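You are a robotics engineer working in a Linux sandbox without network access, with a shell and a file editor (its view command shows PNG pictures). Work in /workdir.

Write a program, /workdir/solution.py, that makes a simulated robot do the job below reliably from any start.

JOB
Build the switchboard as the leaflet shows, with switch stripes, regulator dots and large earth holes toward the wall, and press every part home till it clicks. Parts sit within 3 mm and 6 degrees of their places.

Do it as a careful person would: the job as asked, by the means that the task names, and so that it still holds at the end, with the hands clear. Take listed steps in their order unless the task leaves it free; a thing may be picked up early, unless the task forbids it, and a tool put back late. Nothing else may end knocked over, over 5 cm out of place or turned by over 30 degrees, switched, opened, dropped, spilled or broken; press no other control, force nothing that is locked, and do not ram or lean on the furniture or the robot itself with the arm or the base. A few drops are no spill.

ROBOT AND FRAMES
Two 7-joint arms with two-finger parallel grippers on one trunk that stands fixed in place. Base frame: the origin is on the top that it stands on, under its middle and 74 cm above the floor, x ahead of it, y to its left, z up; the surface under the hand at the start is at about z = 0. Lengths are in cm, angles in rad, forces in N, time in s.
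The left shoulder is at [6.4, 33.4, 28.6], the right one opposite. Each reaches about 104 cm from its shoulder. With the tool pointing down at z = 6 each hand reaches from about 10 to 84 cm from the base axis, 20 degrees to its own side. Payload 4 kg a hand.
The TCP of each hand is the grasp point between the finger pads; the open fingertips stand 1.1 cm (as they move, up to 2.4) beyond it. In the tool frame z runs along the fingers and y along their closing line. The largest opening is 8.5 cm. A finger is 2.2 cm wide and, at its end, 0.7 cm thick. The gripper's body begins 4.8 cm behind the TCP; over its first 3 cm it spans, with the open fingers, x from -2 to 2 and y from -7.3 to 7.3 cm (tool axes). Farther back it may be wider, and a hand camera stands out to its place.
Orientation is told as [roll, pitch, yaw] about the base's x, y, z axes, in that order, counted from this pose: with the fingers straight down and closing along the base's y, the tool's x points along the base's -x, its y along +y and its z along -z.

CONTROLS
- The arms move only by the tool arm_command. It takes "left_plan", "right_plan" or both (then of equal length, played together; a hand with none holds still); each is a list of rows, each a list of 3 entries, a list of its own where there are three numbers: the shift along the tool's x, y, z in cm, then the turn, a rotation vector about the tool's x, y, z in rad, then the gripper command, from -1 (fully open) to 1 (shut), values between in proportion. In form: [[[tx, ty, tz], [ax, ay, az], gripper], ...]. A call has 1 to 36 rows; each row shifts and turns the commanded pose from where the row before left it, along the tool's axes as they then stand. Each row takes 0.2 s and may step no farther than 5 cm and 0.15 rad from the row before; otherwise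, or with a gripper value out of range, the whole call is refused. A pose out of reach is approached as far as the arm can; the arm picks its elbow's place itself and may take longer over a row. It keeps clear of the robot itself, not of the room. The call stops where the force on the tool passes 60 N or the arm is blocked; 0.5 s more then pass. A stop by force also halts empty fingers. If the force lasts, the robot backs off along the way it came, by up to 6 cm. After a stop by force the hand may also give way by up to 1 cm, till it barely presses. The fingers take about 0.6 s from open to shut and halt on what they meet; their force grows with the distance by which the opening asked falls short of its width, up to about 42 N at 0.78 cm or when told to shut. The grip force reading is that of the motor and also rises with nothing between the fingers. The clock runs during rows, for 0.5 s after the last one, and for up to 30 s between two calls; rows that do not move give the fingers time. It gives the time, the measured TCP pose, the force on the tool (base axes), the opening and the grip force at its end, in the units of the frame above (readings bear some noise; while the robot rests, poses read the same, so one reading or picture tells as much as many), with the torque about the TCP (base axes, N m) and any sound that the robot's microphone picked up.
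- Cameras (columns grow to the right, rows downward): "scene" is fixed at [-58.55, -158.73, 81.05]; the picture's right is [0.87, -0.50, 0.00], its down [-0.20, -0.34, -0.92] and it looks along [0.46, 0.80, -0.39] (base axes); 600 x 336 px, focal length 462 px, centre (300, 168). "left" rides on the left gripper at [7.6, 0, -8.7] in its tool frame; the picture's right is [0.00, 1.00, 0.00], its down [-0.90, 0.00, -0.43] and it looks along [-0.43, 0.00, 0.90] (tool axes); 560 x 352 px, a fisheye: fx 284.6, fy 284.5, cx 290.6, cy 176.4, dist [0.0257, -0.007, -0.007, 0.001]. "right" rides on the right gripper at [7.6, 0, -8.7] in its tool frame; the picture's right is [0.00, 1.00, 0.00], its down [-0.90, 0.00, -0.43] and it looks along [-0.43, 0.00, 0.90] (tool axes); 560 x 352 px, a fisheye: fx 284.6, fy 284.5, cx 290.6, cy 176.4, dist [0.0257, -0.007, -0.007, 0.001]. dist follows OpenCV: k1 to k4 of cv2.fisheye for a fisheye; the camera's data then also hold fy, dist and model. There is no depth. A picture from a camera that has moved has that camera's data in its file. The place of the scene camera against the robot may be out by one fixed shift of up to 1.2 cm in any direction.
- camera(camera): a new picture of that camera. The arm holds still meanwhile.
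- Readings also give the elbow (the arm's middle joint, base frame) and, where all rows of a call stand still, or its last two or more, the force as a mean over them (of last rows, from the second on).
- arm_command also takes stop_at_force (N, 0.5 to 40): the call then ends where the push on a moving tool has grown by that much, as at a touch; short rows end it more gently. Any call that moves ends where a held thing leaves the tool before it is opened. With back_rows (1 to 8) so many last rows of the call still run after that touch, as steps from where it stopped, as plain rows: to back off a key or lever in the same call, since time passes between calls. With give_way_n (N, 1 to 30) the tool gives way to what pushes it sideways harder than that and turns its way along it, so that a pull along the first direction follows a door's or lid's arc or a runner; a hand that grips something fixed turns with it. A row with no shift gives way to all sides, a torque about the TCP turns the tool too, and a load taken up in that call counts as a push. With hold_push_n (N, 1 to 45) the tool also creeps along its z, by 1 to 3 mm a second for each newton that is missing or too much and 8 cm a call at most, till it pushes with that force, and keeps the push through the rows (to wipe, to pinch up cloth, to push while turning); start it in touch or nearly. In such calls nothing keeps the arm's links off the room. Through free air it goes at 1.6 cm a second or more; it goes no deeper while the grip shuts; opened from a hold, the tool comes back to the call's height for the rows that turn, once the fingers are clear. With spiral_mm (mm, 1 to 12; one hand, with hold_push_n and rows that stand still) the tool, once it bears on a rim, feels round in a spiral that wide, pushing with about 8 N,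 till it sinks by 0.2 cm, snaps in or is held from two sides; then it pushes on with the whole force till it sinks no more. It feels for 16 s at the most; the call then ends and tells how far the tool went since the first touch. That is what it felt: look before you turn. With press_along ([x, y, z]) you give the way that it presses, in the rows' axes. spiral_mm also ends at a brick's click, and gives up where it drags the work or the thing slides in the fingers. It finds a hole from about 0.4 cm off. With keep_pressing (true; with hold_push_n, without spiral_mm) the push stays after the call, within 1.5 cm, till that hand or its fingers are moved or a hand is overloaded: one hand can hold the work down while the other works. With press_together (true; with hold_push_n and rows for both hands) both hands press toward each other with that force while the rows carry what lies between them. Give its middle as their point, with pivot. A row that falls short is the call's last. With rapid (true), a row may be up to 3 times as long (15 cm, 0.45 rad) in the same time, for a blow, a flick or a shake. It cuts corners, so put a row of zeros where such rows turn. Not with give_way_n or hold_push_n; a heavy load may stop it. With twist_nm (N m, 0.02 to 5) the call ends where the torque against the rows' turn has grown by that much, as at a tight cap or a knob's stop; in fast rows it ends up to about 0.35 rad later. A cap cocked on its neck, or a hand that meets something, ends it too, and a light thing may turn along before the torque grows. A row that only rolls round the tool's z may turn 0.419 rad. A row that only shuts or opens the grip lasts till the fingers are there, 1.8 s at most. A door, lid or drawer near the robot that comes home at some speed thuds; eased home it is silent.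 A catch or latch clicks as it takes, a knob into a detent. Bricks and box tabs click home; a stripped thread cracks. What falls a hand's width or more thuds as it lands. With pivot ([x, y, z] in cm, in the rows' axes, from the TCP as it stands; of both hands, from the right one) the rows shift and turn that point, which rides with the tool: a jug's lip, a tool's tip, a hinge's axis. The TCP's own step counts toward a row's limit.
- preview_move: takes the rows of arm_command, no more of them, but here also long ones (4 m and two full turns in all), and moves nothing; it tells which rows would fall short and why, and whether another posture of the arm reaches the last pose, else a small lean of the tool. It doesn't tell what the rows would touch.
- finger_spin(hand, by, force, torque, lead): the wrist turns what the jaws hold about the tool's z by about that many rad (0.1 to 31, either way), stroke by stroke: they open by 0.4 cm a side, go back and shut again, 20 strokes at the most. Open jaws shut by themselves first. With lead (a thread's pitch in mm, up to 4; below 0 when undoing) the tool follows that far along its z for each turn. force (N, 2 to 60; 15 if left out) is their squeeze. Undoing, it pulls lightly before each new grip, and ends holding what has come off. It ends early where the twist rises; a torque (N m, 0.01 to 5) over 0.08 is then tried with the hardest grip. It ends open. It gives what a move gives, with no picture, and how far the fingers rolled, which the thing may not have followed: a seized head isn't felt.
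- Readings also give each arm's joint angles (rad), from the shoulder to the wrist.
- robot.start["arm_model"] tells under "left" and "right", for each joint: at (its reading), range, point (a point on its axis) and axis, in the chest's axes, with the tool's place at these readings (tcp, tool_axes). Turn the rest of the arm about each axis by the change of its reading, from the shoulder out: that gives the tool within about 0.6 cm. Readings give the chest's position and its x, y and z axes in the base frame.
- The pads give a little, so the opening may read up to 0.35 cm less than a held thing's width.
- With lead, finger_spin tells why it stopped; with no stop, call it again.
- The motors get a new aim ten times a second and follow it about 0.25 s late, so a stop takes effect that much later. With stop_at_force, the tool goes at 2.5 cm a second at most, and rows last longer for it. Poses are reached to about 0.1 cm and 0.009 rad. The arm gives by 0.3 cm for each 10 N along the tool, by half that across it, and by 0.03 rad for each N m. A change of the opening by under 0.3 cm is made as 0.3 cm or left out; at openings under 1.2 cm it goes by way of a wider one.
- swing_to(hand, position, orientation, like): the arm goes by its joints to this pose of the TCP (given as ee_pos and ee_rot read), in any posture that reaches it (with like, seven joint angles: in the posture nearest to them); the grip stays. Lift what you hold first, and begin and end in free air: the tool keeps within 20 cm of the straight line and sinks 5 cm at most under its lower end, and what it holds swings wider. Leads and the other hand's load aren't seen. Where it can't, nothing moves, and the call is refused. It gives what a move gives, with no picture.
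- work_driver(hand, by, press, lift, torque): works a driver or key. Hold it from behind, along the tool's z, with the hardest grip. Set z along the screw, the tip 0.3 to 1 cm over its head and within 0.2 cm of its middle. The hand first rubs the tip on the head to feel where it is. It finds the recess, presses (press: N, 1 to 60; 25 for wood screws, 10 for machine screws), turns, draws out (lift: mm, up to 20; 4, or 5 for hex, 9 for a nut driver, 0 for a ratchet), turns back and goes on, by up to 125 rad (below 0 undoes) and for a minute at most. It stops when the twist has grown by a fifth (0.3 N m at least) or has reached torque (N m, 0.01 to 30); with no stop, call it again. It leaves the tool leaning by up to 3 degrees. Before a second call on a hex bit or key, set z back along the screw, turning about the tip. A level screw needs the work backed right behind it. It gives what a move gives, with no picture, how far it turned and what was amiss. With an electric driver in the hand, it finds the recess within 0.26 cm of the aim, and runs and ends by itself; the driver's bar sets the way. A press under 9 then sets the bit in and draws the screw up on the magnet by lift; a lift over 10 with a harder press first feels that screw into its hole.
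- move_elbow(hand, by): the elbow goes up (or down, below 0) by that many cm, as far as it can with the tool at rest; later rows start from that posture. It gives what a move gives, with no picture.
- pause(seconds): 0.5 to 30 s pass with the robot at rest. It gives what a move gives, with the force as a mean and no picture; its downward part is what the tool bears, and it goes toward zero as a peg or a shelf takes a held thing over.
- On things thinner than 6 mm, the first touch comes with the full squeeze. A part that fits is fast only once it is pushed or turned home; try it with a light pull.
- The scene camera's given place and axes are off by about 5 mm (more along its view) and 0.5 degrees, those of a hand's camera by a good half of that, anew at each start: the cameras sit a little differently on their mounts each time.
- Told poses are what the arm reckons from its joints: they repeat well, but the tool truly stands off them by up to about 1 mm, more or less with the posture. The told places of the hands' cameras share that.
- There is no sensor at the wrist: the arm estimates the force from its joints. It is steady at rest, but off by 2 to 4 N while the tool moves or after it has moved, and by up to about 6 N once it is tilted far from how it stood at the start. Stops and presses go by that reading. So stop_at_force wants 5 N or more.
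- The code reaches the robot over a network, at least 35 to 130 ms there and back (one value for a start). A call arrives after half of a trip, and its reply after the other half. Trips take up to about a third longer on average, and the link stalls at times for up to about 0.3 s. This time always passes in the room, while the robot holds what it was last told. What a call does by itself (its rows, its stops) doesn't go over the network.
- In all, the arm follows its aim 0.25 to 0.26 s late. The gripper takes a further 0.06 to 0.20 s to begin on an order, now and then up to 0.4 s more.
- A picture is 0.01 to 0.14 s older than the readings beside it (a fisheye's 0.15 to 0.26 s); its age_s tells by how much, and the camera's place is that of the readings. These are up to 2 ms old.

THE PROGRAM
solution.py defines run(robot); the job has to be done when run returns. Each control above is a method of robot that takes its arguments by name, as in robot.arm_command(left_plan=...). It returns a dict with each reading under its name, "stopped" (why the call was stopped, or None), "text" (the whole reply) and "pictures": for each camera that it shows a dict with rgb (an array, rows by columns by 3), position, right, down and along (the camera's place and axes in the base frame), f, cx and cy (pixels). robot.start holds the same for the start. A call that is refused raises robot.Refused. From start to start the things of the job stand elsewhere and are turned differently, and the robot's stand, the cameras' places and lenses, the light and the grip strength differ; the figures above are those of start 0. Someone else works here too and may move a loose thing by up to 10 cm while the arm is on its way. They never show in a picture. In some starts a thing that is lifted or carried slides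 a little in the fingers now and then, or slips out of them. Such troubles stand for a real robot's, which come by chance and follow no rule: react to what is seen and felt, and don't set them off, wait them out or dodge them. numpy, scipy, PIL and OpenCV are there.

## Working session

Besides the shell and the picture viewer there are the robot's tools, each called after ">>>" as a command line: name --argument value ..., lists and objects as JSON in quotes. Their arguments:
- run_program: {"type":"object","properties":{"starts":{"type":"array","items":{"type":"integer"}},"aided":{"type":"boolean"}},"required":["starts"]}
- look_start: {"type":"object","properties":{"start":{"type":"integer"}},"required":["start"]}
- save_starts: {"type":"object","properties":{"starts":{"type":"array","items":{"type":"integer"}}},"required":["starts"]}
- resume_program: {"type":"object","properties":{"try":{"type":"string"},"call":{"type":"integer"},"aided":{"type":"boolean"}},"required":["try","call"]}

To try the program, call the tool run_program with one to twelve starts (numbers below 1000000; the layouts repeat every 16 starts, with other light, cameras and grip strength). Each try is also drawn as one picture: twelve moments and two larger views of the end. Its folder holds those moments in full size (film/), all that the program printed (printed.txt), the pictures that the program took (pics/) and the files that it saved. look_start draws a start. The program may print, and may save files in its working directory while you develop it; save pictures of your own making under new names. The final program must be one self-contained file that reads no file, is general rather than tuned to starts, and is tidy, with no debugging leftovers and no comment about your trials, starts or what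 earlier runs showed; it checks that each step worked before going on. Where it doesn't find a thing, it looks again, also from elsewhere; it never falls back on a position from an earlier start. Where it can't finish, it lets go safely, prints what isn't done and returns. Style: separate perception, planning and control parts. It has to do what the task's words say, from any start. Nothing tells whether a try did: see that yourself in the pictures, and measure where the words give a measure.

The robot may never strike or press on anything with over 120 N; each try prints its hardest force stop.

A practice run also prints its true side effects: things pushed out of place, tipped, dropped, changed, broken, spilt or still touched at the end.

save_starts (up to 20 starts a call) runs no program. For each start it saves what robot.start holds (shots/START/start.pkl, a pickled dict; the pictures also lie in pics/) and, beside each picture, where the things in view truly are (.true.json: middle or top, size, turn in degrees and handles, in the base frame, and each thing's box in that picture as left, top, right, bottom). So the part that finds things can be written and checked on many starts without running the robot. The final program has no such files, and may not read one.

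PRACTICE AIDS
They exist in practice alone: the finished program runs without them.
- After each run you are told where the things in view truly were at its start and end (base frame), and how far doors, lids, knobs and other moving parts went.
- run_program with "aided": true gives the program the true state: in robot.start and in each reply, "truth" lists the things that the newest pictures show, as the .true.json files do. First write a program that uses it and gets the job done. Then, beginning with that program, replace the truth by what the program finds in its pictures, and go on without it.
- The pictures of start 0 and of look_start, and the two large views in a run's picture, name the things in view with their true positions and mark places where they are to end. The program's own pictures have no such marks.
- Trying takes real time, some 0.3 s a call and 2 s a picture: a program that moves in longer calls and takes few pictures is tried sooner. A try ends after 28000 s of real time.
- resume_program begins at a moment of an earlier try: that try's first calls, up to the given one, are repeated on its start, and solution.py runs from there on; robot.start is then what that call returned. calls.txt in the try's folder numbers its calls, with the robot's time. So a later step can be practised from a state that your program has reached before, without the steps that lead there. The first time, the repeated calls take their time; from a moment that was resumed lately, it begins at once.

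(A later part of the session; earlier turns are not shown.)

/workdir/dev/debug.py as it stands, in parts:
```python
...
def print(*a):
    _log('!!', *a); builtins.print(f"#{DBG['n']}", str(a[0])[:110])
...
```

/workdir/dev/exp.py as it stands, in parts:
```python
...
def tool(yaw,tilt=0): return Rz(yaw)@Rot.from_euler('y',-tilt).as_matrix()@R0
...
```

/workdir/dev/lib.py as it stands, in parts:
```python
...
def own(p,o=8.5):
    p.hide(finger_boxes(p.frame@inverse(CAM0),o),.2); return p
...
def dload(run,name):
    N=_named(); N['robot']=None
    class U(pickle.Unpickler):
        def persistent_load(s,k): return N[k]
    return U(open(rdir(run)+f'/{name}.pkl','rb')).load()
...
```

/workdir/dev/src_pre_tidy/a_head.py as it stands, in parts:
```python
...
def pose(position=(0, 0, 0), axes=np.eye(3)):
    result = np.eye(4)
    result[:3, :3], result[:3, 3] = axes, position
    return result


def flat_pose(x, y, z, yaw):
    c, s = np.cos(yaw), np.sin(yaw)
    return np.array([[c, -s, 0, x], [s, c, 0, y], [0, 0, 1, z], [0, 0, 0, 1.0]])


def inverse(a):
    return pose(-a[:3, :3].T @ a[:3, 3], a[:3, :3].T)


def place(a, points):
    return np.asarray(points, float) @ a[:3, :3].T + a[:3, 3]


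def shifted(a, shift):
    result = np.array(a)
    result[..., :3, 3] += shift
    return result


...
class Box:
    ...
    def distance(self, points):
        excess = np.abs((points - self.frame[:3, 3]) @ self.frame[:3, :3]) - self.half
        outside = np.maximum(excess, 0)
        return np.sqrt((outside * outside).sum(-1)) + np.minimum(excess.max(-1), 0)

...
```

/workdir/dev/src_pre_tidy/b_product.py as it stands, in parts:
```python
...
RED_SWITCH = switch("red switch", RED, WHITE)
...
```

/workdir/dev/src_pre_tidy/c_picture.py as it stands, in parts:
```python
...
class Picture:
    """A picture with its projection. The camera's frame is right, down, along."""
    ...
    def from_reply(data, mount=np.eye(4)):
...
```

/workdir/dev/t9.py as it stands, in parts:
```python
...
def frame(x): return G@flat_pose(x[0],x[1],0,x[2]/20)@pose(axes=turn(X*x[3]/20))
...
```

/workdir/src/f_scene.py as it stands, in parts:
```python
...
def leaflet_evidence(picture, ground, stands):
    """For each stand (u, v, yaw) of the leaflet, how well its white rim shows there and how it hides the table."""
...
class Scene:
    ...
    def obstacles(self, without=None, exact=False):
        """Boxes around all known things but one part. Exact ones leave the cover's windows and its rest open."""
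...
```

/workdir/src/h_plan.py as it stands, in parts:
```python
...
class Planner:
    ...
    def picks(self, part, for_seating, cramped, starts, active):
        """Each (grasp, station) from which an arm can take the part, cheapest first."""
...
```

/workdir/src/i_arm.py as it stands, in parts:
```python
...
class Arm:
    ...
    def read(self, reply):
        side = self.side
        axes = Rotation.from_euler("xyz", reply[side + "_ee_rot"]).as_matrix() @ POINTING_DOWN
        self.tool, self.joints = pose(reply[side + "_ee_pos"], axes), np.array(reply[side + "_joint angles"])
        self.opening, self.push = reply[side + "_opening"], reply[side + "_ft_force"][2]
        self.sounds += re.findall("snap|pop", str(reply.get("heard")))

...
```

View /workdir/runs/034_start80/pics/835_right.png

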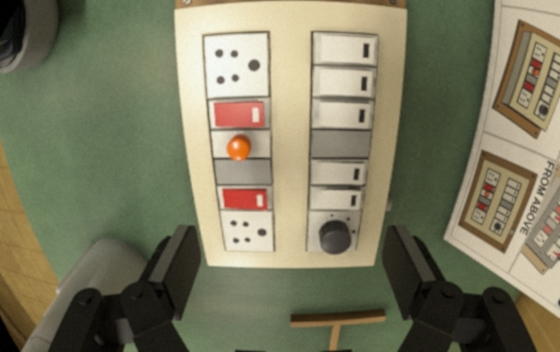

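```bash
cd /workdir; cat > /tmp/t4.py <<'E'
exec(open('/workdir/dev/lib.py').read())
r=(35,85)
job,n,i=dload(r,'s0649'); S=job.scene; G=inverse(S.ground)
p=[p for p in S.parts if p.kind is RED_SWITCH][0]; print('uv',place(G,p.centre))
print('leaflet',S.leaflet if not hasattr(S.leaflet,'frame') else (place(G,S.leaflet.frame[:3,3]),S.leaflet.half))
for b in S.obstacles(p,exact=True): print(place(G,b.frame[:3,3]).round(1),b.half.round(1),round(float(b.distance(p.centre)),1))
starts={s:a.joints for s,a in job.arms.items()}
for cr in (False,True):
    P=job.planner.picks(p,False,cr,starts,'left')
    for g,st in P[:12]:
        print(cr,st.side,round(st.cost),round(np.degrees(np.arctan2(st.tool[2,0],-st.tool[2,2]))),round(np.degrees(np.arcsin(st.tool[2,1]))),round(g.width,1),round(g.opening,1),(st.hover-st.tool)[:3,3].round(1),st.joints.round(2))
    print(cr,len(P))
E
python /tmp/t4.py; grep -n "def obstacles" -A22 src/f_scene.py; grep -n "def note_leaflet" -A40 src/f_scene.py
```

```text
uv [-29.93  29.1    1.05]
leaflet (array([-0.45, 34.05, 11.13]), array([21.85, 16.25,  7.35]))
[-0.4 34.  11.1] [21.8 16.2  7.4] 7.9
[  0.  91. 100.] [300.  50. 150.] 11.9
[-0.5  0.1  2.6] [11.4  8.2  2.6] 27.5
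[-0.5  0.1  0.6] [14.2 10.4  0.6] 24.0
[5.1 9.6 2.1] [1.2 1.5 2.1] 38.3
[-8.6  3.9  4.9] [1.1 2.2 1.7] 30.7
[-6.3  3.9  4.9] [1.1 2.2 1.7] 32.3
[-4.   3.9  4.9] [1.1 2.2 1.7] 33.9
[-1.7  3.8  4.6] [1.1 2.2 1.4] 35.7
[0.6 3.8 4.9] [1.1 2.2 1.7] 37.4
[2.9 3.8 4.9] [1.1 2.2 1.7] 39.3
[6.4 3.8 5.2] [2.2 2.2 2. ] 41.2
[-7.5 -3.6  4.6] [2.2 2.2 1.4] 36.6
[-4.  -3.6  4.9] [1.1 2.2 1.7] 39.4
[-1.7 -3.7  5. ] [1.1 2.2 1.8] 40.9
[ 0.6 -3.7  4.6] [1.1 2.2 1.4] 42.4
[-24.2   2.8   0.6] [0.8 0.8 0.6] 25.8
[-26.  -10.8   0.8] [1.3 1.3 0.8] 38.3
[30.3 -3.   2. ] [9.3 1.4 0.4] 60.1
[ 31.3 -10.1   2. ] [9.3 1.1 0.4] 65.1
[29.3  4.1  2. ] [9.3 1.1 0.4] 55.9
[20.  -4.4  1.9] [1.1 8.2 0.4] 54.2
[40.5 -1.6  2. ] [1.1 8.2 0.4] 72.0
[ 39.  -25.7   1.5] [2.2 2.2 1.4] 85.2
[22.9 -4.1  0.8] [0.8 7.2 0.8] 57.4
[37.7 -2.   0.8] [0.8 7.2 0.8] 70.2
[30.3 -3.   0.8] [6.8 0.7 0.8] 62.5
False 0
True left 70 28 11 4.5 5.5 [0. 0. 7.] [-0.02  1.15  0.    0.7  -0.37  0.88  0.36]
True left 77 -28 -11 4.5 5.5 [0. 0. 7.] [ 0.24  1.24  0.95  0.72  1.8  -1.15  0.63]
True left 85 35 11 4.5 5.5 [0. 0. 7.] [-0.02  1.07  0.    0.94 -0.53  0.62  0.54]
True left 86 28 11 4.5 5.5 [-2.9  1.9  6.1] [-0.05  1.07  0.    0.91 -0.43  0.77  0.47]
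True left 89 20 11 4.5 5.5 [-2.1  1.8  6.4] [ 0.06  1.23  0.45  0.5  -0.75  1.21  0.42]
True left 91 -35 -11 4.5 5.5 [0. 0. 7.] [ 0.31  1.2   0.95  0.97  1.64 -1.01  0.85]
True left 93 -28 -11 4.5 5.5 [-2.9  1.9  6.1] [ 0.28  1.19  0.95  0.93  1.76 -1.12  0.79]
True left 95 -20 -11 4.5 5.5 [-2.1  1.8  6.4] [ 0.15  1.29  0.95  0.51  1.9  -1.32  0.49]
True 8
243:    def obstacles(self, without=None, exact=False):
244-        """Boxes around all known things but one part. Exact ones leave the cover's windows and its rest open."""
245-        things = [(part.kind.shape, part.pose) for part in self.parts
246-                  if without is None or part.identity is not without.identity]
247-        if self.cover_rest is not None and (without is None or without.kind is not COVER):
248-            things.append((COVER_REST, self.cover_rest))
249-        boxes = [self.leaflet, self.wall, *self.fixtures(), *self.seated_boxes(), *self.clutter]
250-        for shape, at in things:
251-            boxes += shape.pieces(at) if exact and shape in (FRAME, COVER_REST) else [shape.box(at)]
252-        return boxes
253-
254-    def solid(self, points):
255-        """Whether each point lies well inside the board or a fitted module."""
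256-        housing, base, _ = self.fixtures()
257-        inside = housing.distance(points) < -0.4
258-        for seat in [seat for seat in SEATS if seat.foot < 0]:
259-            block = replace(seat.kind.block, frame=seat.pose(self.board) @ seat.kind.block.frame)
260-            if seat in self.seated:
261-                inside |= block.distance(points) < -0.3
262-            else:
263-                inside &= block.distance(points + 0.8 * Z) > 0
264-        return inside | (base.distance(points) < -0.4)
265-
266:    def note_leaflet(self, picture):
267-        distance = np.linalg.norm(picture.eye - place(self.ground, (0, 25, 10)))
268-        self.stand_scores += leaflet_evidence(picture, self.ground, self.stands) * min(1, 45 / distance) ** 2
269-        u, v, yaw = self.stands[self.stand_scores.argmax()]
270-        sheet = self.ground @ flat_pose(u, v, 0, yaw) @ pose(axes=turn(X * LEAFLET_LEAN))
271-        half = LEAFLET_WIDTH / 2 + 0.7
272-        self.leaflet = Box.between(sheet, (-half, 0, -14), (half, LEAFLET_HEIGHT + 1.5, 0.7))
273-
274-    def place_wall(self):
275-        """Puts the wall before the farthest bare table that has been seen, and no farther off than the work needs."""
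276-        wide = ndimage.binary_opening(self.bare | self.bare_from_afar, np.ones((9, 9)))
277-        wall = np.clip(self.v[wide.any(0)].max(initial=0) - 2, 36, 41)
278-        self.wall = Box.between(self.ground, (-300, wall, -50), (300, wall + 100, 250))
279-
280-    def place_clutter(self):
281-        """Boxes around whatever else was seen to stand on the table."""
282-        unknown = (self.covered > 0) & ~self.bare & (np.abs(self.u) < 70)[:, None] & (np.abs(self.v) < 38)
283-        labels = ndimage.label(ndimage.binary_opening(unknown, np.ones((4, 4))))[0]
284-        self.clutter = []
285-        for index, region in enumerate(ndimage.find_objects(labels), 1):
286-            points = self.cells[region][labels[region] == index][:, :2].astype(np.float32)
287-            (x, y), (width, length), angle = cv2.minAreaRect(points)
288-            box = Box(flat_pose(x, y, 2.5, np.radians(angle)), np.array([width / 2 + 0.7, length / 2 + 0.7, 2.5]))
289-            if 9 < max(width, length) < 30 and all(box.distance(part.centre) > 2 for part in self.parts):
290-                self.clutter.append(box)
291-
292-    def room(self, without):
293-        """Points of the table, and the distance from each to anything that is not known to be bare table."""
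294-        bare = ndimage.binary_closing(self.bare, np.ones((3, 3)))
295-        points = self.cells[::4, ::4].reshape(-1, 3)
296-        room = ndimage.distance_transform_edt(np.pad(bare, 1))[1:-1:4, 1:-1:4].ravel() * self.STEP
297-        inland = np.all([self.over_table(points + shift) for shift in grid([-5, 5], [-5, 5], [0])], 0)
298-        return points, inland * np.min([room, *[box.distance(points + Z) for box in self.obstacles(without)]], 0)
299-
300-    def distrust(self, point):
301-        """The table around this point no longer counts as bare."""
302-        self.bare &= np.linalg.norm((self.cells - point)[..., :2], axis=-1) > 4
303-
304-    def over_table(self, points):
305-        u, v, _ = place(inverse(self.ground), points).T
306-        return (np.abs(u) < 68) & (np.abs(v) < 37) & (self.leaflet.distance(points * [1, 1, 0] + Z) > 0)
```

View /workdir/runs/034_start85/film.png

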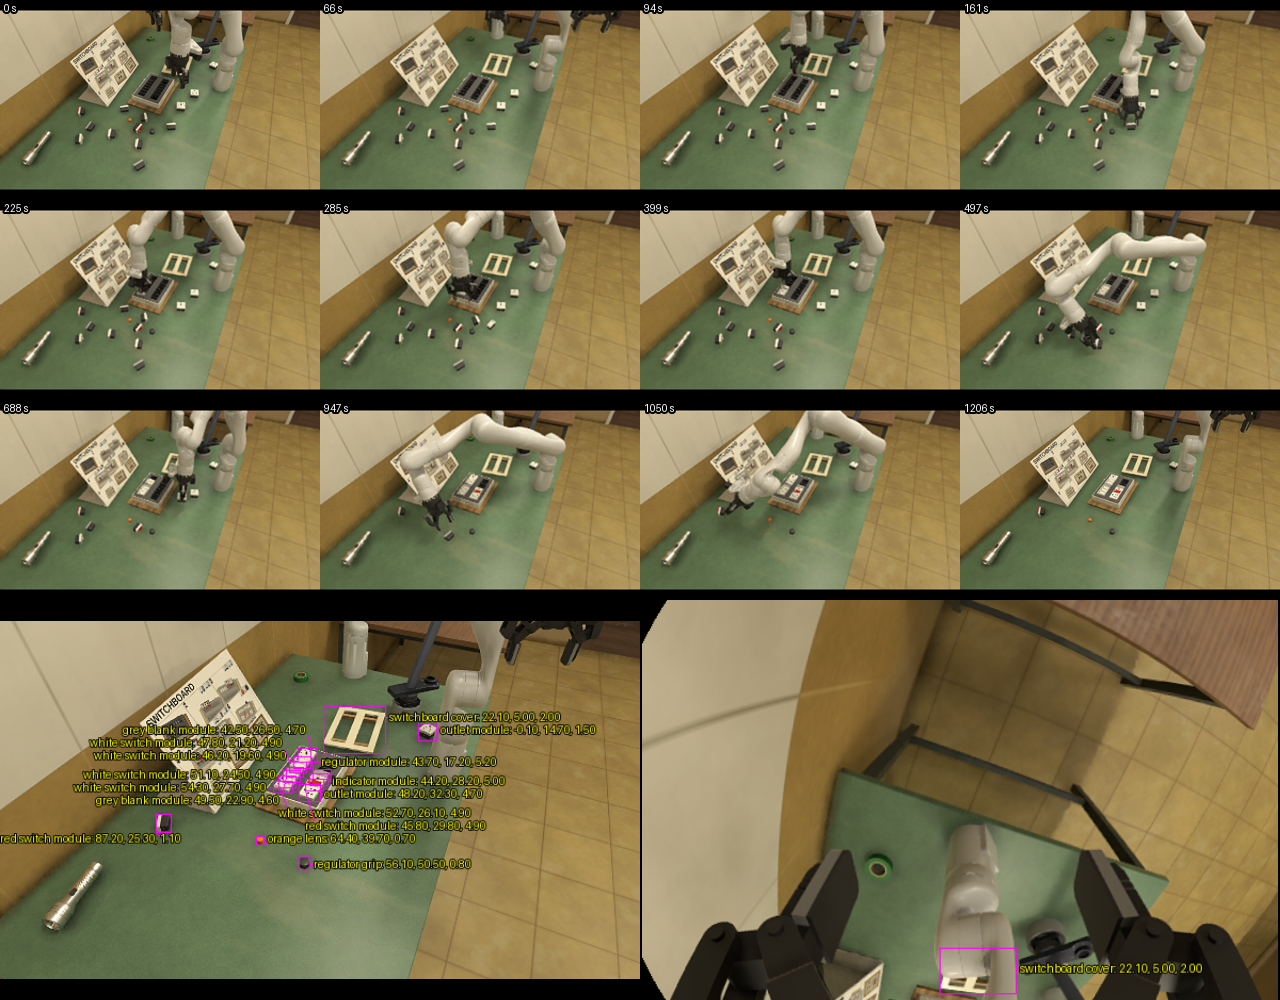

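```bash
cd /workdir; cat > /tmp/t5.py <<'E'
exec(open('/workdir/dev/lib.py').read())
r=(35,85)
job,n,i=dload(r,'s0649'); S=job.scene; G=inverse(S.ground)
p=[p for p in S.parts if p.kind is RED_SWITCH][0]
starts={s:a.joints for s,a in job.arms.items()}
L0=S.leaflet
print(S.stands.shape, [np.unique(S.stands[:,k]).round(2) for k in range(3)], S.stands[np.argsort(-S.stand_scores)[:5]], np.sort(-S.stand_scores)[:5])
for du in (1,0,-1,-2,-3,-4):
  row=[]
  for dv in (-2,-1,0,1,2):
    S.leaflet=replace(L0,frame=shifted(L0.frame,S.ground[:3,:3]@[du,dv,0]))
    P=job.planner.picks(p,False,True,starts,'left'); row.append((len(P),round(P[0][1].cost) if P else None))
  print(du,row)
S.leaflet=L0
p0=p.pose.copy()
for dy in (-6,-3,0,3,6):
    c=p.centre; p.pose=pose(c)@flat_pose(0,0,0,np.radians(dy))@pose(-c)@p0
    P=job.planner.picks(p,False,True,starts,'left'); print('yaw',dy,len(P)); p.pose=p0
print(p.stray)
E
python /tmp/t5.py; grep -n "stands" src/*.py | head; grep -n "def leaflet_evidence" -A28 src/*.py | cut -d- -f3- | head -40; cat runs/034_start85/printed.txt
```

```text
(25623, 3) [array([-18. , -17.5, -17. , -16.5, -16. , -15.5, -15. , -14.5, -14. , -13.5, -13. , -12.5, -12. , -11.5, -11. , -10.5, -10. ,  -9.5,  -9. ,  -8.5,  -8. ,  -7.5,  -7. ,
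        -6.5,  -6. ,  -5.5,  -5. ,  -4.5,  -4. ,  -3.5,  -3. ,  -2.5,  -2. ,  -1.5,  -1. ,  -0.5,   0. ,   0.5,   1. ,   1.5,   2. ,   2.5,   3. ,   3.5,   4. ,   4.5,
         5. ,   5.5,   6. ,   6.5,   7. ,   7.5,   8. ,   8.5,   9. ,   9.5,  10. ,  10.5,  11. ,  11.5,  12. ,  12.5,  13. ,  13.5,  14. ,  14.5,  15. ,  15.5,  16. ,
        16.5,  17. ,  17.5,  18. ]), array([15. , 15.5, 16. , 16.5, 17. , 17.5, 18. , 18.5, 19. , 19.5, 20. , 20.5, 21. , 21.5, 22. , 22.5, 23. , 23.5, 24. , 24.5, 25. , 25.5, 26. , 26.5, 27. , 27.5, 28. ]), array([-0.21, -0.17, -0.14, -0.1 , -0.07, -0.03,  0.  ,  0.03,  0.07,  0.1 ,  0.14,  0.17,  0.21])] [[ 0.5  20.5   0.07]
 [ 0.   20.5   0.07]
 [-0.5  20.5   0.07]
 [ 1.   20.5   0.07]
 [-1.   20.5   0.07]] [-301.58 -301.4  -293.64 -274.2  -267.63]
1 [(33, 32), (40, 30), (41, 28), (51, 26), (57, 25)]
0 [(8, 74), (8, 72), (8, 70), (8, 68), (10, 65)]
-1 [(2, 112), (2, 110), (2, 108), (2, 105), (2, 103)]
-2 [(0, None), (0, None), (0, None), (0, None), (0, None)]
-3 [(0, None), (0, None), (0, None), (0, None), (0, None)]
-4 [(0, None), (0, None), (0, None), (0, None), (0, None)]
yaw -6 8
yaw -3 6
yaw 0 8
yaw 3 10
yaw 6 12
False
src/b_product.py:71:        """About this many points spread over the outside, with the face of each and the area it stands for."""
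src/e_sight.py:105:    """The best few guesses at what lies at this point, as (kind, pose). One kind stands for all of its size."""
src/e_sight.py:146:    """How well the view bears out the edges of what stands on a module's face, or is drawn on it."""
src/f_scene.py:83:def leaflet_evidence(picture, ground, stands):
src/f_scene.py:88:    across, up, scores = np.linspace(-20, 20, 9), np.linspace(1, 24, 6), np.zeros(len(stands))
src/f_scene.py:94:        flat = (rim[:, 0] + 1j * rim[:, 1]) * np.exp(1j * stands[:, 2:]) + stands[:, :1] + 1j * stands[:, 1:2]
src/f_scene.py:195:        self.stands = grid(np.arange(-18, 18.1, 0.5), np.arange(15, 28.1, 0.5), np.radians(np.arange(-12, 13, 2)))
src/f_scene.py:196:        self.stand_scores = np.zeros(len(self.stands))
src/f_scene.py:232:    # ---- what stands in the way
src/f_scene.py:268:        self.stand_scores += leaflet_evidence(picture, self.ground, self.stands) * min(1, 45 / distance) ** 2
src/f_scene.py:83:def leaflet_evidence(picture, ground, stands):
    """For each stand (u, v, yaw) of the leaflet, how well its white rim shows there and how it hides the table."""
    features, table, foreign = against_table(picture)
    white = foreign * ramp(features[..., 0] - table[0], 0.1, 0.4) * ramp(features[..., 2], -0.35, -0.2)
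    white, green = np.float32([white - 0.5, 1 - foreign]) * picture.usable
    across, up, scores = np.linspace(-20, 20, 9), np.linspace(1, 24, 6), np.zeros(len(stands))
    for inset, evidence in [(0.35, 1.5 * white), (1.0, 1.5 * white), (-0.35, -white), (-1.0, -white), (-2.5, -white),
                            (2.5, -3 * green)]:
        half = LEAFLET_WIDTH / 2 - inset
        rim = np.concatenate([grid(across, [inset], [0]), grid([-half, half], up, [0])]) @ turn(X * LEAFLET_LEAN).T
        rim[:, 2] = np.maximum(rim[:, 2], 0)
        flat = (rim[:, 0] + 1j * rim[:, 1]) * np.exp(1j * stands[:, 2:]) + stands[:, :1] + 1j * stands[:, 1:2]
        points = place(ground, np.stack(np.broadcast_arrays(flat.real, flat.imag, rim[:, 2]), -1))
        scores += sample(evidence, picture.project(points)).sum(1)
    return scores


def find_cover(picture, height):
    """The cover as a bright frame with two windows, refined by its edges; None if it is not in the picture."""
    plane = level_grid([*picture.eye[:2], height + 0.7], 45, 0.5)
    features, table, foreign = against_table(picture)
    pixels = picture.project(plane)
    bright = sample(foreign * ramp(features[..., 0] - table[0], 0.15, 0.45), pixels)

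    def weights(u, v):
        outline, windows = (u < 11.4) & (v < 8.2), (u < 9.3) & (np.abs(v - ROW) < 2.35)
        return [share(outline & ~windows) - 0.6 * share(windows) - 0.4 * share((u < 13.4) & (v < 10.2) & ~outline)]

    yaws = np.radians(np.arange(0, 180, 5))
Trying again, since the fingers did not get the white switch.
Trying again, since no hand could take a red switch.
Trying again, since no hand could take a red switch.
Trying again, since no hand could take a red switch.
Trying again, since no hand could take a red switch.
Trying again, since no hand could take a red switch.
Trying again, since no hand could take a red switch.
Trying again, since no hand could take a red switch.
Trying again, since no hand could take a red switch.
Trying again, since no hand could take a red switch.
Stopped, since no hand could take a red switch.
Not fitted: red switch, outlet, lens, regulator grip, cover
```

```bash
cd /workdir; cat dev/lib.py; sed -n 1,158p src/c_picture.py | grep -n -A32 "class Picture"; ls runs/034_start85/pics | wc -l; grep -n LEAFLET_ src/b_product.py src/f_scene.py | head -4
```

```text
import os,pickle,json,glob,time,sys
os.chdir('/workdir')
for _f in sorted(glob.glob('src/*.py'),key=lambda f:f.split('_')[0]): exec(compile(open(_f).read(),_f,'exec'))
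np.set_printoptions(precision=2,suppress=True,linewidth=170)
NAMES={'white switch module':WHITE_SWITCH,'red switch module':RED_SWITCH,'grey blank module':BLANK,'indicator module':INDICATOR,'outlet module':OUTLET,'regulator module':REGULATOR,'orange lens':LENS,'regulator grip':KNOB}
def truth_of(s):
    T={}
    for c in ['scene','left','right']:
        for th in json.load(open(f'shots/{s}/pics/000_{c}.true.json'))['things']: T[(th['name'],tuple(th['centre']))]=th
    return list(T.values())
def true_pose(t,side=2):
    k=NAMES[t['name']]; r=k.rests[0] if t['tilt']<20 else k.shape.resting(X if side==1 else -X)
    return k,flat_pose(t['centre'][0],t['centre'][1],0,np.radians(t['yaw']))@r
def tool_of(d,c): return pose(d[c+'_ee_pos'],Rotation.from_euler('xyz',d[c+'_ee_rot']).as_matrix()@POINTING_DOWN)
def shot(run,name):
    rep=pickle.load(open(glob.glob(f'runs/{run:03d}_*')[0]+f'/{name}.pkl','rb')); return Picture.from_reply(list(rep['pictures'].values())[0]),rep
def overlay(view,shape,at,size=300,text=''):
    f=size/view.rgb.shape[0]; big=Picture(None,np.ones((size,size),np.uint8),view.frame,view.focal*f,(view.centre+.5)*f-.5)
    im=cv2.resize(np.clip(view.rgb,0,255).astype(np.uint8)[...,::-1],(size,size),interpolation=cv2.INTER_CUBIC); im=(255*(im/255.)**.75).astype(np.uint8)
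    im[cv2.resize(view.usable,(size,size),interpolation=cv2.INTER_NEAREST)==0,0]=160
    if shape is not None:
        l=big.labels(shape,at); e=(l!=np.roll(l,1,0))|(l!=np.roll(l,1,1)); im[e]=im[e]*.4+np.array([0,153,153])
    cv2.putText(im,text,(3,13),0,.42,(0,255,255)); return im
def sheet(ims,cols=6,out='v/a.png'):
    ims=list(ims)
    while len(ims)%cols: ims.append(ims[0]*0)
    cv2.imwrite(out,np.vstack([np.hstack(ims[i:i+cols]) for i in range(0,len(ims),cols)]))
def tipz(o): return 2.4-5.69+np.sqrt(32.66-(o/2-.5)**2)
_d=pickle.load(open('shots/0/start.pkl','rb')); CAM0=inverse(tool_of(_d,'left'))@Picture.from_reply(_d['pictures']['left']).frame
def own(p,o=8.5):
    p.hide(finger_boxes(p.frame@inverse(CAM0),o),.2); return p
def _named():
    N = {k: v for k, v in globals().items() if isinstance(v, (type, Kind)) and getattr(v, '__module__', None) == Job.__module__}
    N.update({f'seat{i}': s for i, s in enumerate(SEATS)}); return N
def dload(run,name):
    N=_named(); N['robot']=None
    class U(pickle.Unpickler):
        def persistent_load(s,k): return N[k]
    return U(open(rdir(run)+f'/{name}.pkl','rb')).load()
def rdir(run): return glob.glob(f'runs/{run:03d}_*')[0] if isinstance(run,int) else f'runs/{run[0]:03d}_start{run[1]}'
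def dpic(run,n,mount=None):
    d=dload(run,f'p{n:04d}'); p=Picture.from_reply(d['raw'],d['mount'] if mount is None else mount); p.hide(finger_boxes(d['tool'],d['opening']),.12); p.robot=d['robot']; return p,d
def old_scene(sc):
    if not hasattr(sc,'cover_rest'):
        sc.cover_rest=shifted(sc.battens.frame,-.8*Z); c=sc.cover
        if c and apart(c.centre,sc.cover_rest[:3,3])<1.2: sc.cover_rest=shifted(c.pose,-BATTEN*Z)
    return sc
8:class Picture:
9-    """A picture with its projection. The camera's frame is right, down, along."""
10-    rgb: np.ndarray
11-    usable: np.ndarray
12-    frame: np.ndarray
13-    focal: np.ndarray
14-    centre: np.ndarray
15-    fisheye: np.ndarray = None
16-    robot: tuple = ()     # balls that stand for the robot's body
17-    screens: tuple = ()   # boxes that may hide some of what is sought
18-
19-    @staticmethod
20-    def from_reply(data, mount=np.eye(4)):
21-        rgb = np.asarray(data["rgb"], np.float32)
22-        axes = Rotation.from_matrix(np.array([data["right"], data["down"], data["along"]], float).T)
23-        picture = Picture(rgb, np.ones(rgb.shape[:2], np.uint8), pose(data["position"], axes.as_matrix()) @ mount,
24-                          np.array([data["f"], data.get("fy", data["f"])], float), np.array([data["cx"], data["cy"]]))
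25-        if data.get("model") == "fisheye":
26-            picture.fisheye = np.r_[np.array(data["dist"], float)[::-1], 1]
27-            picture.usable[:] = 0
28-            cv2.circle(picture.usable, tuple(picture.centre.astype(int).tolist()), 312, 1, -1)
29-        return picture
30-
31-    @property
32-    def eye(self):
33-        return self.frame[:3, 3]
34-
35-    def project(self, points, frame=None):
36-        frame = self.frame if frame is None else frame
37-        local = (points - frame[:3, 3]) @ frame[:3, :3]
38-        if self.fisheye is None:
39-            return self.centre + self.focal * local[..., :2] / np.maximum(local[..., 2:], 1e-3)
40-        radius = np.maximum(np.hypot(local[..., 0], local[..., 1]), 1e-9)
204
src/b_product.py:223:LEAFLET_WIDTH, LEAFLET_HEIGHT, LEAFLET_LEAN = 42.3, 31.0, 1.075
src/f_scene.py:91:        half = LEAFLET_WIDTH / 2 - inset
src/f_scene.py:92:        rim = np.concatenate([grid(across, [inset], [0]), grid([-half, half], up, [0])]) @ turn(X * LEAFLET_LEAN).T
src/f_scene.py:270:        sheet = self.ground @ flat_pose(u, v, 0, yaw) @ pose(axes=turn(X * LEAFLET_LEAN))
```

```bash
cd /workdir; cat > /tmp/t6.py <<'E'
exec(open('/workdir/dev/lib.py').read())
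import re
for d in sorted(glob.glob('/workdir/runs/0[23]*_start*')):
    s=int(d.split('start')[1]); r=(int(os.path.basename(d)[:3]),s)
    fs=sorted(glob.glob(d+'/s0*.pkl'))
    if not fs: continue
    try: job,n,i=dload(r,os.path.basename(fs[-1])[:-4])
    except Exception as e: continue
    S=job.scene
    if not hasattr(S,'stands'): continue
    print(s%16,r,S.stands[S.stand_scores.argmax()].round(2),round(S.stand_scores.max()))
E
python /tmp/t6.py | sort -n | awk '{print}' | cut -c1-70 | head -70
```

```text
0 (21, 48) [-8.5  20.   -0.03] 379
1 (21, 49) [-3.   22.   -0.07] 363
2 (21, 50) [ 6.5 20.   0. ] 390
3 (21, 51) [ 1.5 20.5  0.1] 384
3 (35, 83) [ 1.5 20.5  0.1] 286
4 (22, 52) [10.5  19.5  -0.07] 350
5 (22, 53) [ 0.5  20.    0.07] 276
5 (35, 85) [ 0.5  20.5   0.07] 302
6 (22, 54) [-3.5 20.   0.1] 294
7 (22, 55) [ 1.5 23.   0. ] 289
8 (21, 40) [ 8.5  21.    0.07] 700
8 (22, 56) [ 8.   21.    0.07] 441
9 (21, 41) [ 3.5  20.5   0.07] 588
9 (22, 57) [ 2.5 20.5  0.1] 279
10 (21, 42) [ 4.5 22.   0. ] 420
10 (22, 58) [ 4.   22.5   0.07] 393
11 (21, 43) [-1.   19.5   0.07] 514
11 (22, 59) [-1.   20.    0.07] 299
12 (21, 44) [-1.5  21.5   0.07] 441
12 (22, 60) [-1.   21.5   0.03] 225
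12 (35, 76) [-1.5  21.    0.07] 279
13 (21, 45) [ 5.5  22.5  -0.07] 494
13 (22, 61) [ 6.   22.   -0.07] 317
14 (21, 46) [-5.   23.    0.03] 1040
14 (22, 62) [-5.  23.5  0. ] 288
15 (20, 31) [ 6.   20.    0.03] 259
15 (21, 47) [ 7.5 20.   0. ] 686
15 (22, 63) [ 6.5  20.    0.03] 307
15 (35, 79) [ 7. 20.  0.] 341
```

```bash
cd /workdir; cat runs/034_start85/pics/$(ls runs/034_start85/pics | grep json | sed -n 5p); ls runs/034_start85/pics | grep png | tr '\n' ' '; sed -n 186,231p src/f_scene.py; sed -n 306,537p src/f_scene.py
```

```text
{"position": [39.9, 18.68, 17.82], "right": [-0.7108, 0.7034, 0.0023], "down": [0.536, 0.5396, 0.6492], "along": [0.4554, 0.4628, -0.7606], "f": 284.6, "cx": 290.6, "cy": 176.4, "fy": 284.5, "dist": [0.0257, -0.007, -0.007, 0.001], "model": "fisheye", "age_s": 0.213}000_left.png 000_right.png 000_scene.png 005_right.png 009_right.png 014_right.png 017_right.png 022_right.png 025_right.png 030_right.png 033_right.png 038_right.png 042_right.png 046_right.png 054_left.png 057_left.png 062_left.png 065_left.png 070_left.png 073_left.png 078_left.png 081_left.png 086_left.png 091_left.png 103_left.png 115_left.png 124_left.png 147_left.png 151_left.png 163_left.png 173_left.png 181_left.png 186_left.png 195_left.png 217_left.png 223_left.png 233_left.png 241_left.png 250_left.png 274_left.png 278_left.png 288_left.png 297_left.png 305_left.png 326_left.png 330_left.png 340_left.png 349_left.png 358_left.png 380_left.png 384_left.png 392_left.png 401_left.png 411_left.png 419_left.png 427_left.png 447_left.png 451_left.png 460_left.png 477_left.png 482_left.png 490_left.png 497_left.png 505_left.png 521_left.png 525_left.png 534_left.png 543_left.png 551_left.png 566_left.png 571_left.png 580_left.png 589_left.png 597_left.png 612_left.png 616_left.png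 624_left.png 634_left.png 643_left.png 651_left.png 659_left.png 679_left.png 682_left.png 686_left.png 690_left.png 695_left.png 699_left.png 703_left.png 707_left.png 711_left.png 715_left.png 720_left.png 724_left.png 728_left.png 732_left.png 736_left.png 740_left.png 744_left.png 749_left.png 753_left.png 757_left.png 761_left.png         self.puzzles = []   # places of things that could not be made out
        self.cover_rest = None
        self.ground = shifted(board, -board[2, 3] * Z)
        self.u, self.v = np.arange(-75, 75, self.STEP), np.arange(-50, 55, self.STEP)
        self.cells = place(self.ground, grid(self.u, self.v, [0])).reshape(len(self.u), len(self.v), 3)
        self.bare, self.bare_from_afar = np.zeros((2,) + self.cells.shape[:2], bool)
        self.covered = np.zeros(self.bare.shape, int)
        self.unsearched = np.zeros(self.bare.shape)
        self.search_again(board[:3, 3], 40)
        self.stands = grid(np.arange(-18, 18.1, 0.5), np.arange(15, 28.1, 0.5), np.radians(np.arange(-12, 13, 2)))
        self.stand_scores = np.zeros(len(self.stands))
        self.leaflet = self.wall = None

    @property
    def cover(self):
        return next((part for part in self.parts if part.kind is COVER), None)

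    def on_board(self, part):
        return self.fixtures()[0].distance(part.centre * [1, 1, 0] + Z) < 1

    def fallen_into(self, seat):
        """A stray part that lies in the mouth of this seat, the right way round, or None."""
        kind, home = seat.kind, seat.pose(self.board)
        for part in [part for part in self.parts if part.stray and part.kind is kind]:
            angle = min(pose_gap(part.pose @ alike, home)[1] for alike in kind.alike())
            offset = part.centre - place(home, kind.shape.centre)
            if np.hypot(*offset[:2]) < 0.35 and offset[2] < kind.sink - kind.least_entry and angle < 0.3:
                return part
        return None

    def spare(self, kind):
        """How many more parts of this kind seem to lie about than are still needed."""
        needed = sum(seat.kind is kind and seat not in self.seated for seat in SEATS)
        return sum(part.kind is kind for part in self.parts) - needed

    def missing(self):
        return [kind for kind in SMALL_KINDS + [COVER] if self.spare(kind) < 0]

    def sort_out(self):
        """Names the parts so that they fit both their looks and the list of what is still needed."""
        wanted = [seat.kind for seat in SEATS if seat not in self.seated]
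        costs = [[part.doubt(kind) for kind in wanted] + [5.0] * len(self.parts) for part in self.parts]
        for row, column in zip(*linear_sum_assignment(costs or [[]])):
            part = self.parts[row]
            part.become(wanted[column] if column < len(wanted) else min(part.doubts, key=part.doubts.get))

        return (np.abs(u) < 68) & (np.abs(v) < 37) & (self.leaflet.distance(points * [1, 1, 0] + Z) > 0)

    # ---- looking

    def search_again(self, centre, spread):
        distance = np.linalg.norm((self.cells - centre)[..., :2], axis=-1)
        on_table = (np.abs(self.u) < 60)[:, None] & (np.abs(self.v) < 36)
        self.unsearched = np.maximum(self.unsearched, on_table / (1 + (distance / spread) ** 2))

    def note_loss(self, point):
        self.search_again(point, 10)
        self.losses.append(np.array([*point[:2], 2.0]))

    def haunts(self, loss):
        """Where a part that was lost here may lie: close by, or on the board or the cover if they are near."""
        tops = [self.board[:3, 3]] + ([] if self.cover_rest is None else [self.cover_rest[:3, 3]])
        tops = sorted((top for top in tops if apart(top, loss) < 40), key=lambda top: apart(top, loss))
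        return tops if tops and apart(tops[0], loss) < 9 else [loss] + tops

    def chief_puzzles(self):
        """The few places where something unknown was seen most often."""
        places = []
        for point in sorted(self.puzzles, key=lambda point: -sum(apart(point, other) < 3 for other in self.puzzles)):
            places += [point] * all(apart(point, other) > 10 for other in places)
        return places[:4]

    def unsearched_cells(self):
        """Some cells where a part might still lie, and the square cm that each stands for."""
        cells, weights = self.cells[::5, ::5].reshape(-1, 3), self.unsearched[::5, ::5].ravel()
        free = np.min([box.distance(cells + 0.5 * Z) for box in [self.leaflet, *self.fixtures()]], 0) > 1.5
        return cells[free & (weights > 0)], weights[free & (weights > 0)] * (5 * self.STEP) ** 2

    @staticmethod
    def searchable(picture, cells):
        """Whether a part on each cell would show whole and large enough in the picture."""
        offset = picture.eye - cells
        near = (np.linalg.norm(offset, axis=-1) < 53) & (unit(offset)[..., 2] > 0.6)
        pixels = picture.project(cells)
        return near & np.all([picture.shows(pixels + shift) for shift in grid([-13, 13], [-13, 13])], 0)

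    def note_from_afar(self, picture):
        green = (against_table(picture)[2] < 0.5).astype(np.uint8)
        self.bare_from_afar |= sample(green, picture.project(self.cells), cv2.INTER_NEAREST) > 0
        self.place_wall()
        self.note_leaflet(picture)

    def note(self, picture):
        """Brings the table's map and the loose parts up to date with a hand camera's picture."""
        table = table_colours(picture)
        foreign = cv2.GaussianBlur(gains(picture, table).max(-1), (0, 0), 1) > 2
        for part in self.parts:
            part.age += 1
        self.note_cover(picture)
        for part in sorted(self.parts, key=lambda part: np.linalg.norm(part.centre - picture.eye)):
            if part.stray:
                self.recheck_stray(part, picture)
            elif part.kind is not COVER:
                self.recheck(part, picture, table, foreign)
        unexplained = self.discover(picture, table, foreign)
        self.sort_out()
        self.note_table(picture, foreign)
        for point in unexplained:
            if sum(apart(point, other) < 2 for other in self.puzzles) < 3:
                near = np.linalg.norm((self.cells - point)[..., :2], axis=-1) < 3
                self.unsearched[near] = 1
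        self.puzzles += unexplained

    def note_table(self, picture, foreign):
        def on_cells(image):
            return sample(image.astype(np.uint8), pixels, cv2.INTER_NEAREST) > 0

        pixels, clear = picture.project(self.cells), self.masked(picture, [self.leaflet, *self.fixtures()])
        green = greenness(colour_features(cv2.GaussianBlur(picture.rgb, (0, 0), 1))) > 0.09
        self.bare |= on_cells(green & ~foreign & (clear.usable > 0)) & (unit(picture.eye - self.cells)[..., 2] > 0.35)
        searched = self.searchable(clear, self.cells)
        self.covered += searched & on_cells(foreign & (self.without(picture).usable > 0))
        self.unsearched *= np.where(searched, 0, np.where(self.searchable(picture, self.cells), 0.5, 1))
        self.place_wall()
        self.place_clutter()

    @staticmethod
    def masked(picture, boxes, keep=None):
        """The picture with the robot and these boxes masked, but where the box to keep stands before them."""
        def paint(boxes, balls, margin):
            for box in boxes:
                picture.paint_box(mask, box, 0, margin * (2 if box.half.max() > 5 else 1))
            for ball in balls:
                picture.paint_ball(mask, ball, 0)

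        mask, boxes = np.ones_like(picture.usable), boxes + MAST_BOXES
        paint(boxes, picture.robot, 0.2)
        if keep is not None:
            picture.paint_box(mask, keep, 1, 0.2)
            corners, eye = keep.corners(-0.25), picture.eye
            balls = [ball for ball in picture.robot if line_distance(ball[:3], corners, eye).min() < ball[3] - 0.5]
            paint([box for box in boxes if box.hides(corners, eye).any()], balls, 0.05)
        return replace(picture, usable=picture.usable & mask)

    def without(self, picture, keep=None):
        """The picture with all known things masked, but for the part to keep."""
        boxes = [box for box in self.obstacles(keep) if not any(box is other for other in [self.wall, *self.clutter])]
        return self.masked(picture, boxes, keep and keep.box)

    def screened(self, picture):
        """The picture with the board's housing and base as things that may hide a part."""
        return replace(picture, screens=[Box(box.frame, box.half - 0.2) for box in self.fixtures()[:2]])

    def bears(self, kind, at):
        """Whether the table or some known thing could hold a part in this pose."""
        corners = place(at, kind.shape.corners)
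        boxes = [box for box in self.obstacles() if not any(box is other for other in self.clutter)] + MAST_BOXES
        propped = min(box.distance(corners).min() for box in boxes) < 2
        return propped or (settled(kind, at) is not None and corners[:, 2].min() < 0.5)

    def note_strays(self, pictures, centre):
        """Adds the missing parts that these pictures of one place show, however they lie."""
        while True:
            things = ([(FRAME, self.cover.pose)] if self.cover else []) + [(STAND, self.board), (BOARD, self.board)]
            things += [(seat.kind.shape, seat.pose(self.board)) for seat in self.seated]
            others = [self.leaflet, self.fixtures()[2]] + [part.box for part in self.parts if part is not self.cover]
            views = [self.screened(self.masked(picture, others)) for picture in pictures]
            finds = [(*find, kind) for kind in self.missing()
                     if (find := locate_stray(views, things, self.solid, kind, centre)) and self.bears(kind, find[0])]
            if not finds:
                return
            at, _, kind = max(finds, key=lambda find: find[1])
            self.parts.append(Part(kind, at, {kind: 0.0}, stray=True))

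    def recheck_stray(self, part, picture):
        shape = part.kind.shape
        if np.linalg.norm(part.centre - picture.eye) < 30 and picture.shows(picture.project(part.centre)[None])[0]:
            view = self.screened(picture).close_up(part.centre, shape.radius + 1.5)
            if agreement(view, shape, part.pose) > 0.6 * shape.least_fit:
                part.age = part.misses = 0
            else:
                self.miss(part)

    def note_cover(self, picture):
        cover = self.cover
        if cover is None and self.spare(COVER) < 0:
            sighting = find_cover(picture, BATTEN) or (self.cover_rest is not None and find_cover(picture, 0))
            if sighting:
                self.parts.append(Part.seen_as(sighting))
                self.note_rest(sighting)
        elif cover is not None and not cover.stray:
            distance = np.linalg.norm(cover.centre - picture.eye)
            in_view = picture.shows(picture.project(place(cover.pose, FRAME.corners))).mean() > 0.45
            if in_view and distance < min(1.2 * cover.distance + 8, 60):
                sighting = track_cover(picture, cover.pose) or find_cover(picture, BATTEN) or find_cover(picture, 0)
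                if sighting:
                    cover.update(sighting)
                    self.note_rest(sighting)
                elif distance < 30:
                    self.lose(cover)

    def note_rest(self, sighting):
        """The rest is where the cover lies at first."""
        below = shifted(sighting.poses[COVER], -BATTEN * Z)
        if self.cover_rest is None or pose_gap(below, self.cover_rest)[0] < 1.2:
            self.cover_rest = below

    def lose(self, part):
        self.parts.remove(part)
        self.note_loss(part.centre)

    def miss(self, part):
        part.misses += 1
        if part.misses >= 4:
            self.lose(part)

    def recognise(self, picture, table, point, keep=None):
        """What lies on the table at this point, as a sighting, or None."""
        guesses = rough_poses(self.without(picture, keep), table, point)
        if not guesses:
            return None
        guess = Part(*guesses[0]) if keep is None else replace(keep, kind=guesses[0][0], pose=guesses[0][1])
        return identify(self.without(picture, guess), table, guesses)

    def completed(self, picture, table, point):
        """The larger part that this point and a known part beside it both belong to, if there is one."""
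        for piece in self.parts:
            if piece.kind.family == "narrow" and apart(piece.centre, point) < 3.5:
                whole = Part.seen_as(self.recognise(picture, table, point, piece))
                if whole and whole.kind.family == "wide" and apart(whole.centre, piece.centre) < 1.8:
                    return whole
        return None

    def recheck(self, part, picture, table, foreign):
        """Drops a part that is gone from its place, and measures it anew where this picture shows it well."""
        distance = np.linalg.norm(part.centre - picture.eye)
        steep = unit(picture.eye - part.centre)[2] > 0.5
        if distance > 55 or not steep or not picture.shows(picture.project(part.centre)[None])[0]:
            return
        alone = self.without(picture, part)
        if alone.shows(picture.project(part.box.corners() * 0.8 + part.centre * 0.2)).mean() < 0.7:
            return
        if foreign[(picture.labels(part.kind.shape, part.pose) > 0) & (alone.usable > 0)].mean() < 0.2:
            self.lose(part)
        elif distance < max(0.85 * part.distance, 24):
            sighting = identify(alone, table, [(part.kind, part.pose)])
            sighting = sighting or self.recognise(picture, table, part.centre, part)
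            if sighting:
                part.update(sighting)
            else:
                part.distance = np.inf
                if distance < 30:
                    self.miss(part)

    def discover(self, picture, table, foreign):
        """Adds the parts that were not known yet; gives the places of things that it cannot make out."""
        unexplained = []
        for _ in range(3):
            free = self.without(picture)
            blobs = cv2.morphologyEx(foreign.astype(np.uint8) & free.usable, cv2.MORPH_OPEN, np.ones((3, 3)))
            _, _, stats, centres = cv2.connectedComponentsWithStats(blobs)
            found = False
            for area, point in zip(stats[1:, cv2.CC_STAT_AREA], picture.on_plane(centres[1:], 1.2)):
                distance = np.linalg.norm(point - picture.eye)
                u, v, _ = place(inverse(self.ground), point)
                shown = distance <= 55 and picture.eye[2] >= 0.55 * distance and abs(u) <= 62 and abs(v) <= 39
                sized = 1.3 < area * (distance / picture.focal[0]) ** 2 < 70
                if not shown or not sized or any(apart(point, other) < 1.5 for other in unexplained):
                    continue
                part = self.completed(picture, table, point) or Part.seen_as(self.recognise(picture, table, point))
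                if part:
                    self.parts = [other for other in self.parts if apart(other.centre, part.centre) > 1.8] + [part]
                    found = True
                elif free.shows(picture.project(point + grid([-1.5, 1.5], [-1.5, 1.5], [0]))).all():
                    unexplained.append(point)
            if not found:
                break
        return unexplained
```

```bash
cd /workdir; cat > /tmp/t7.py <<'E'
exec(open('/workdir/dev/lib.py').read())
from PIL import Image
job,n,i=dload((35,85),'s0649'); S=job.scene
for run in ('034_start85','035_start85'):
  tot=0
  for f in sorted(glob.glob(f'runs/{run}/pics/*.json')):
    k=int(os.path.basename(f)[:3])
    if not (k<=91 or 679<=k<=700 and run[:3]=='034'): continue
    d=json.load(open(f)); d['rgb']=np.array(Image.open(f[:-4]+'png').convert('RGB'))
    p=Picture.from_reply(d)
    if 'scene' not in f: own(p)
    dist=np.linalg.norm(p.eye-place(S.ground,(0,25,10)))
    e=leaflet_evidence(p,S.ground,S.stands)*min(1,45/dist)**2; tot=tot+e
    if k>40: print(run,os.path.basename(f),S.stands[e.argmax()],round(e.max()),'|',S.stands[tot.argmax()],round(tot.max()))
E
python /tmp/t7.py
```

```text
034_start85 042_right.json [ 0.   20.5   0.07] 20 | [ 0.   20.5   0.07] 168
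034_start85 046_right.json [ 0.5  20.    0.07] 20 | [ 0.   20.5   0.07] 185
034_start85 054_left.json [-18.    16.     0.14] 3 | [ 0.   20.5   0.07] 185
034_start85 057_left.json [-3.   15.   -0.21] 3 | [ 0.   20.5   0.07] 185
034_start85 062_left.json [-12.   19.    0.1] 19 | [ 0.   20.5   0.07] 200
034_start85 065_left.json [ 9.   21.    0.07] 18 | [ 0.   20.5   0.07] 215
034_start85 070_left.json [-1.5  20.5   0.07] 21 | [ 0.   20.5   0.07] 233
034_start85 073_left.json [-8.5  20.    0.07] 17 | [ 0.   20.5   0.07] 248
034_start85 078_left.json [10.5  21.    0.07] 18 | [ 0.   20.5   0.07] 262
034_start85 081_left.json [-10.   19.5   0.1] 18 | [ 0.   20.5   0.07] 277
034_start85 086_left.json [-10.    16.     0.21] 5 | [ 0.   20.5   0.07] 277
034_start85 091_left.json [-18.    15.     0.21] 1 | [ 0.   20.5   0.07] 277
034_start85 679_left.json [ 7.   21.    0.07] 21 | [ 0.   20.5   0.07] 295
034_start85 682_left.json [ 0.5  20.5   0.07] 14 | [ 0.   20.5   0.07] 307
034_start85 686_left.json [ 0.   20.5   0.07] 35 | [ 0.   20.5   0.07] 341
034_start85 690_left.json [ 0.   20.5   0.07] 34 | [ 0.   20.5   0.07] 375
034_start85 695_left.json [ 0.5  20.5   0.07] 14 | [ 0.   20.5   0.07] 387
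034_start85 699_left.json [ 0.5  20.5   0.07] 14 | [ 0.   20.5   0.07] 399
035_start85 042_right.json [ 0.  21.   0.1] 20 | [ 0.   20.5   0.07] 168
035_start85 046_right.json [ 0.   20.    0.07] 21 | [ 0.   20.5   0.07] 185
035_start85 054_left.json [-18.    16.5    0.17] 3 | [ 0.   20.5   0.07] 185
035_start85 057_left.json [-2.5  15.   -0.21] 3 | [ 0.   20.5   0.07] 185
035_start85 062_left.json [11.   21.    0.07] 18 | [ 0.   20.5   0.07] 201
035_start85 065_left.json [ 9.   21.    0.07] 18 | [ 0.   20.5   0.07] 216
035_start85 070_left.json [-1.   20.5   0.07] 21 | [ 0.   20.5   0.07] 234
035_start85 073_left.json [-9.5  20.    0.07] 17 | [ 0.   20.5   0.07] 249
035_start85 078_left.json [-15.    20.5   -0.03] 18 | [ 0.   20.5   0.07] 264
035_start85 081_left.json [-9.5 19.5  0.1] 18 | [ 0.   20.5   0.07] 279
035_start85 086_left.json [-10.5   15.    -0.07] 5 | [ 0.   20.5   0.07] 279
035_start85 091_left.json [-18.    15.     0.21] 1 | [ 0.   20.5   0.07] 279
```

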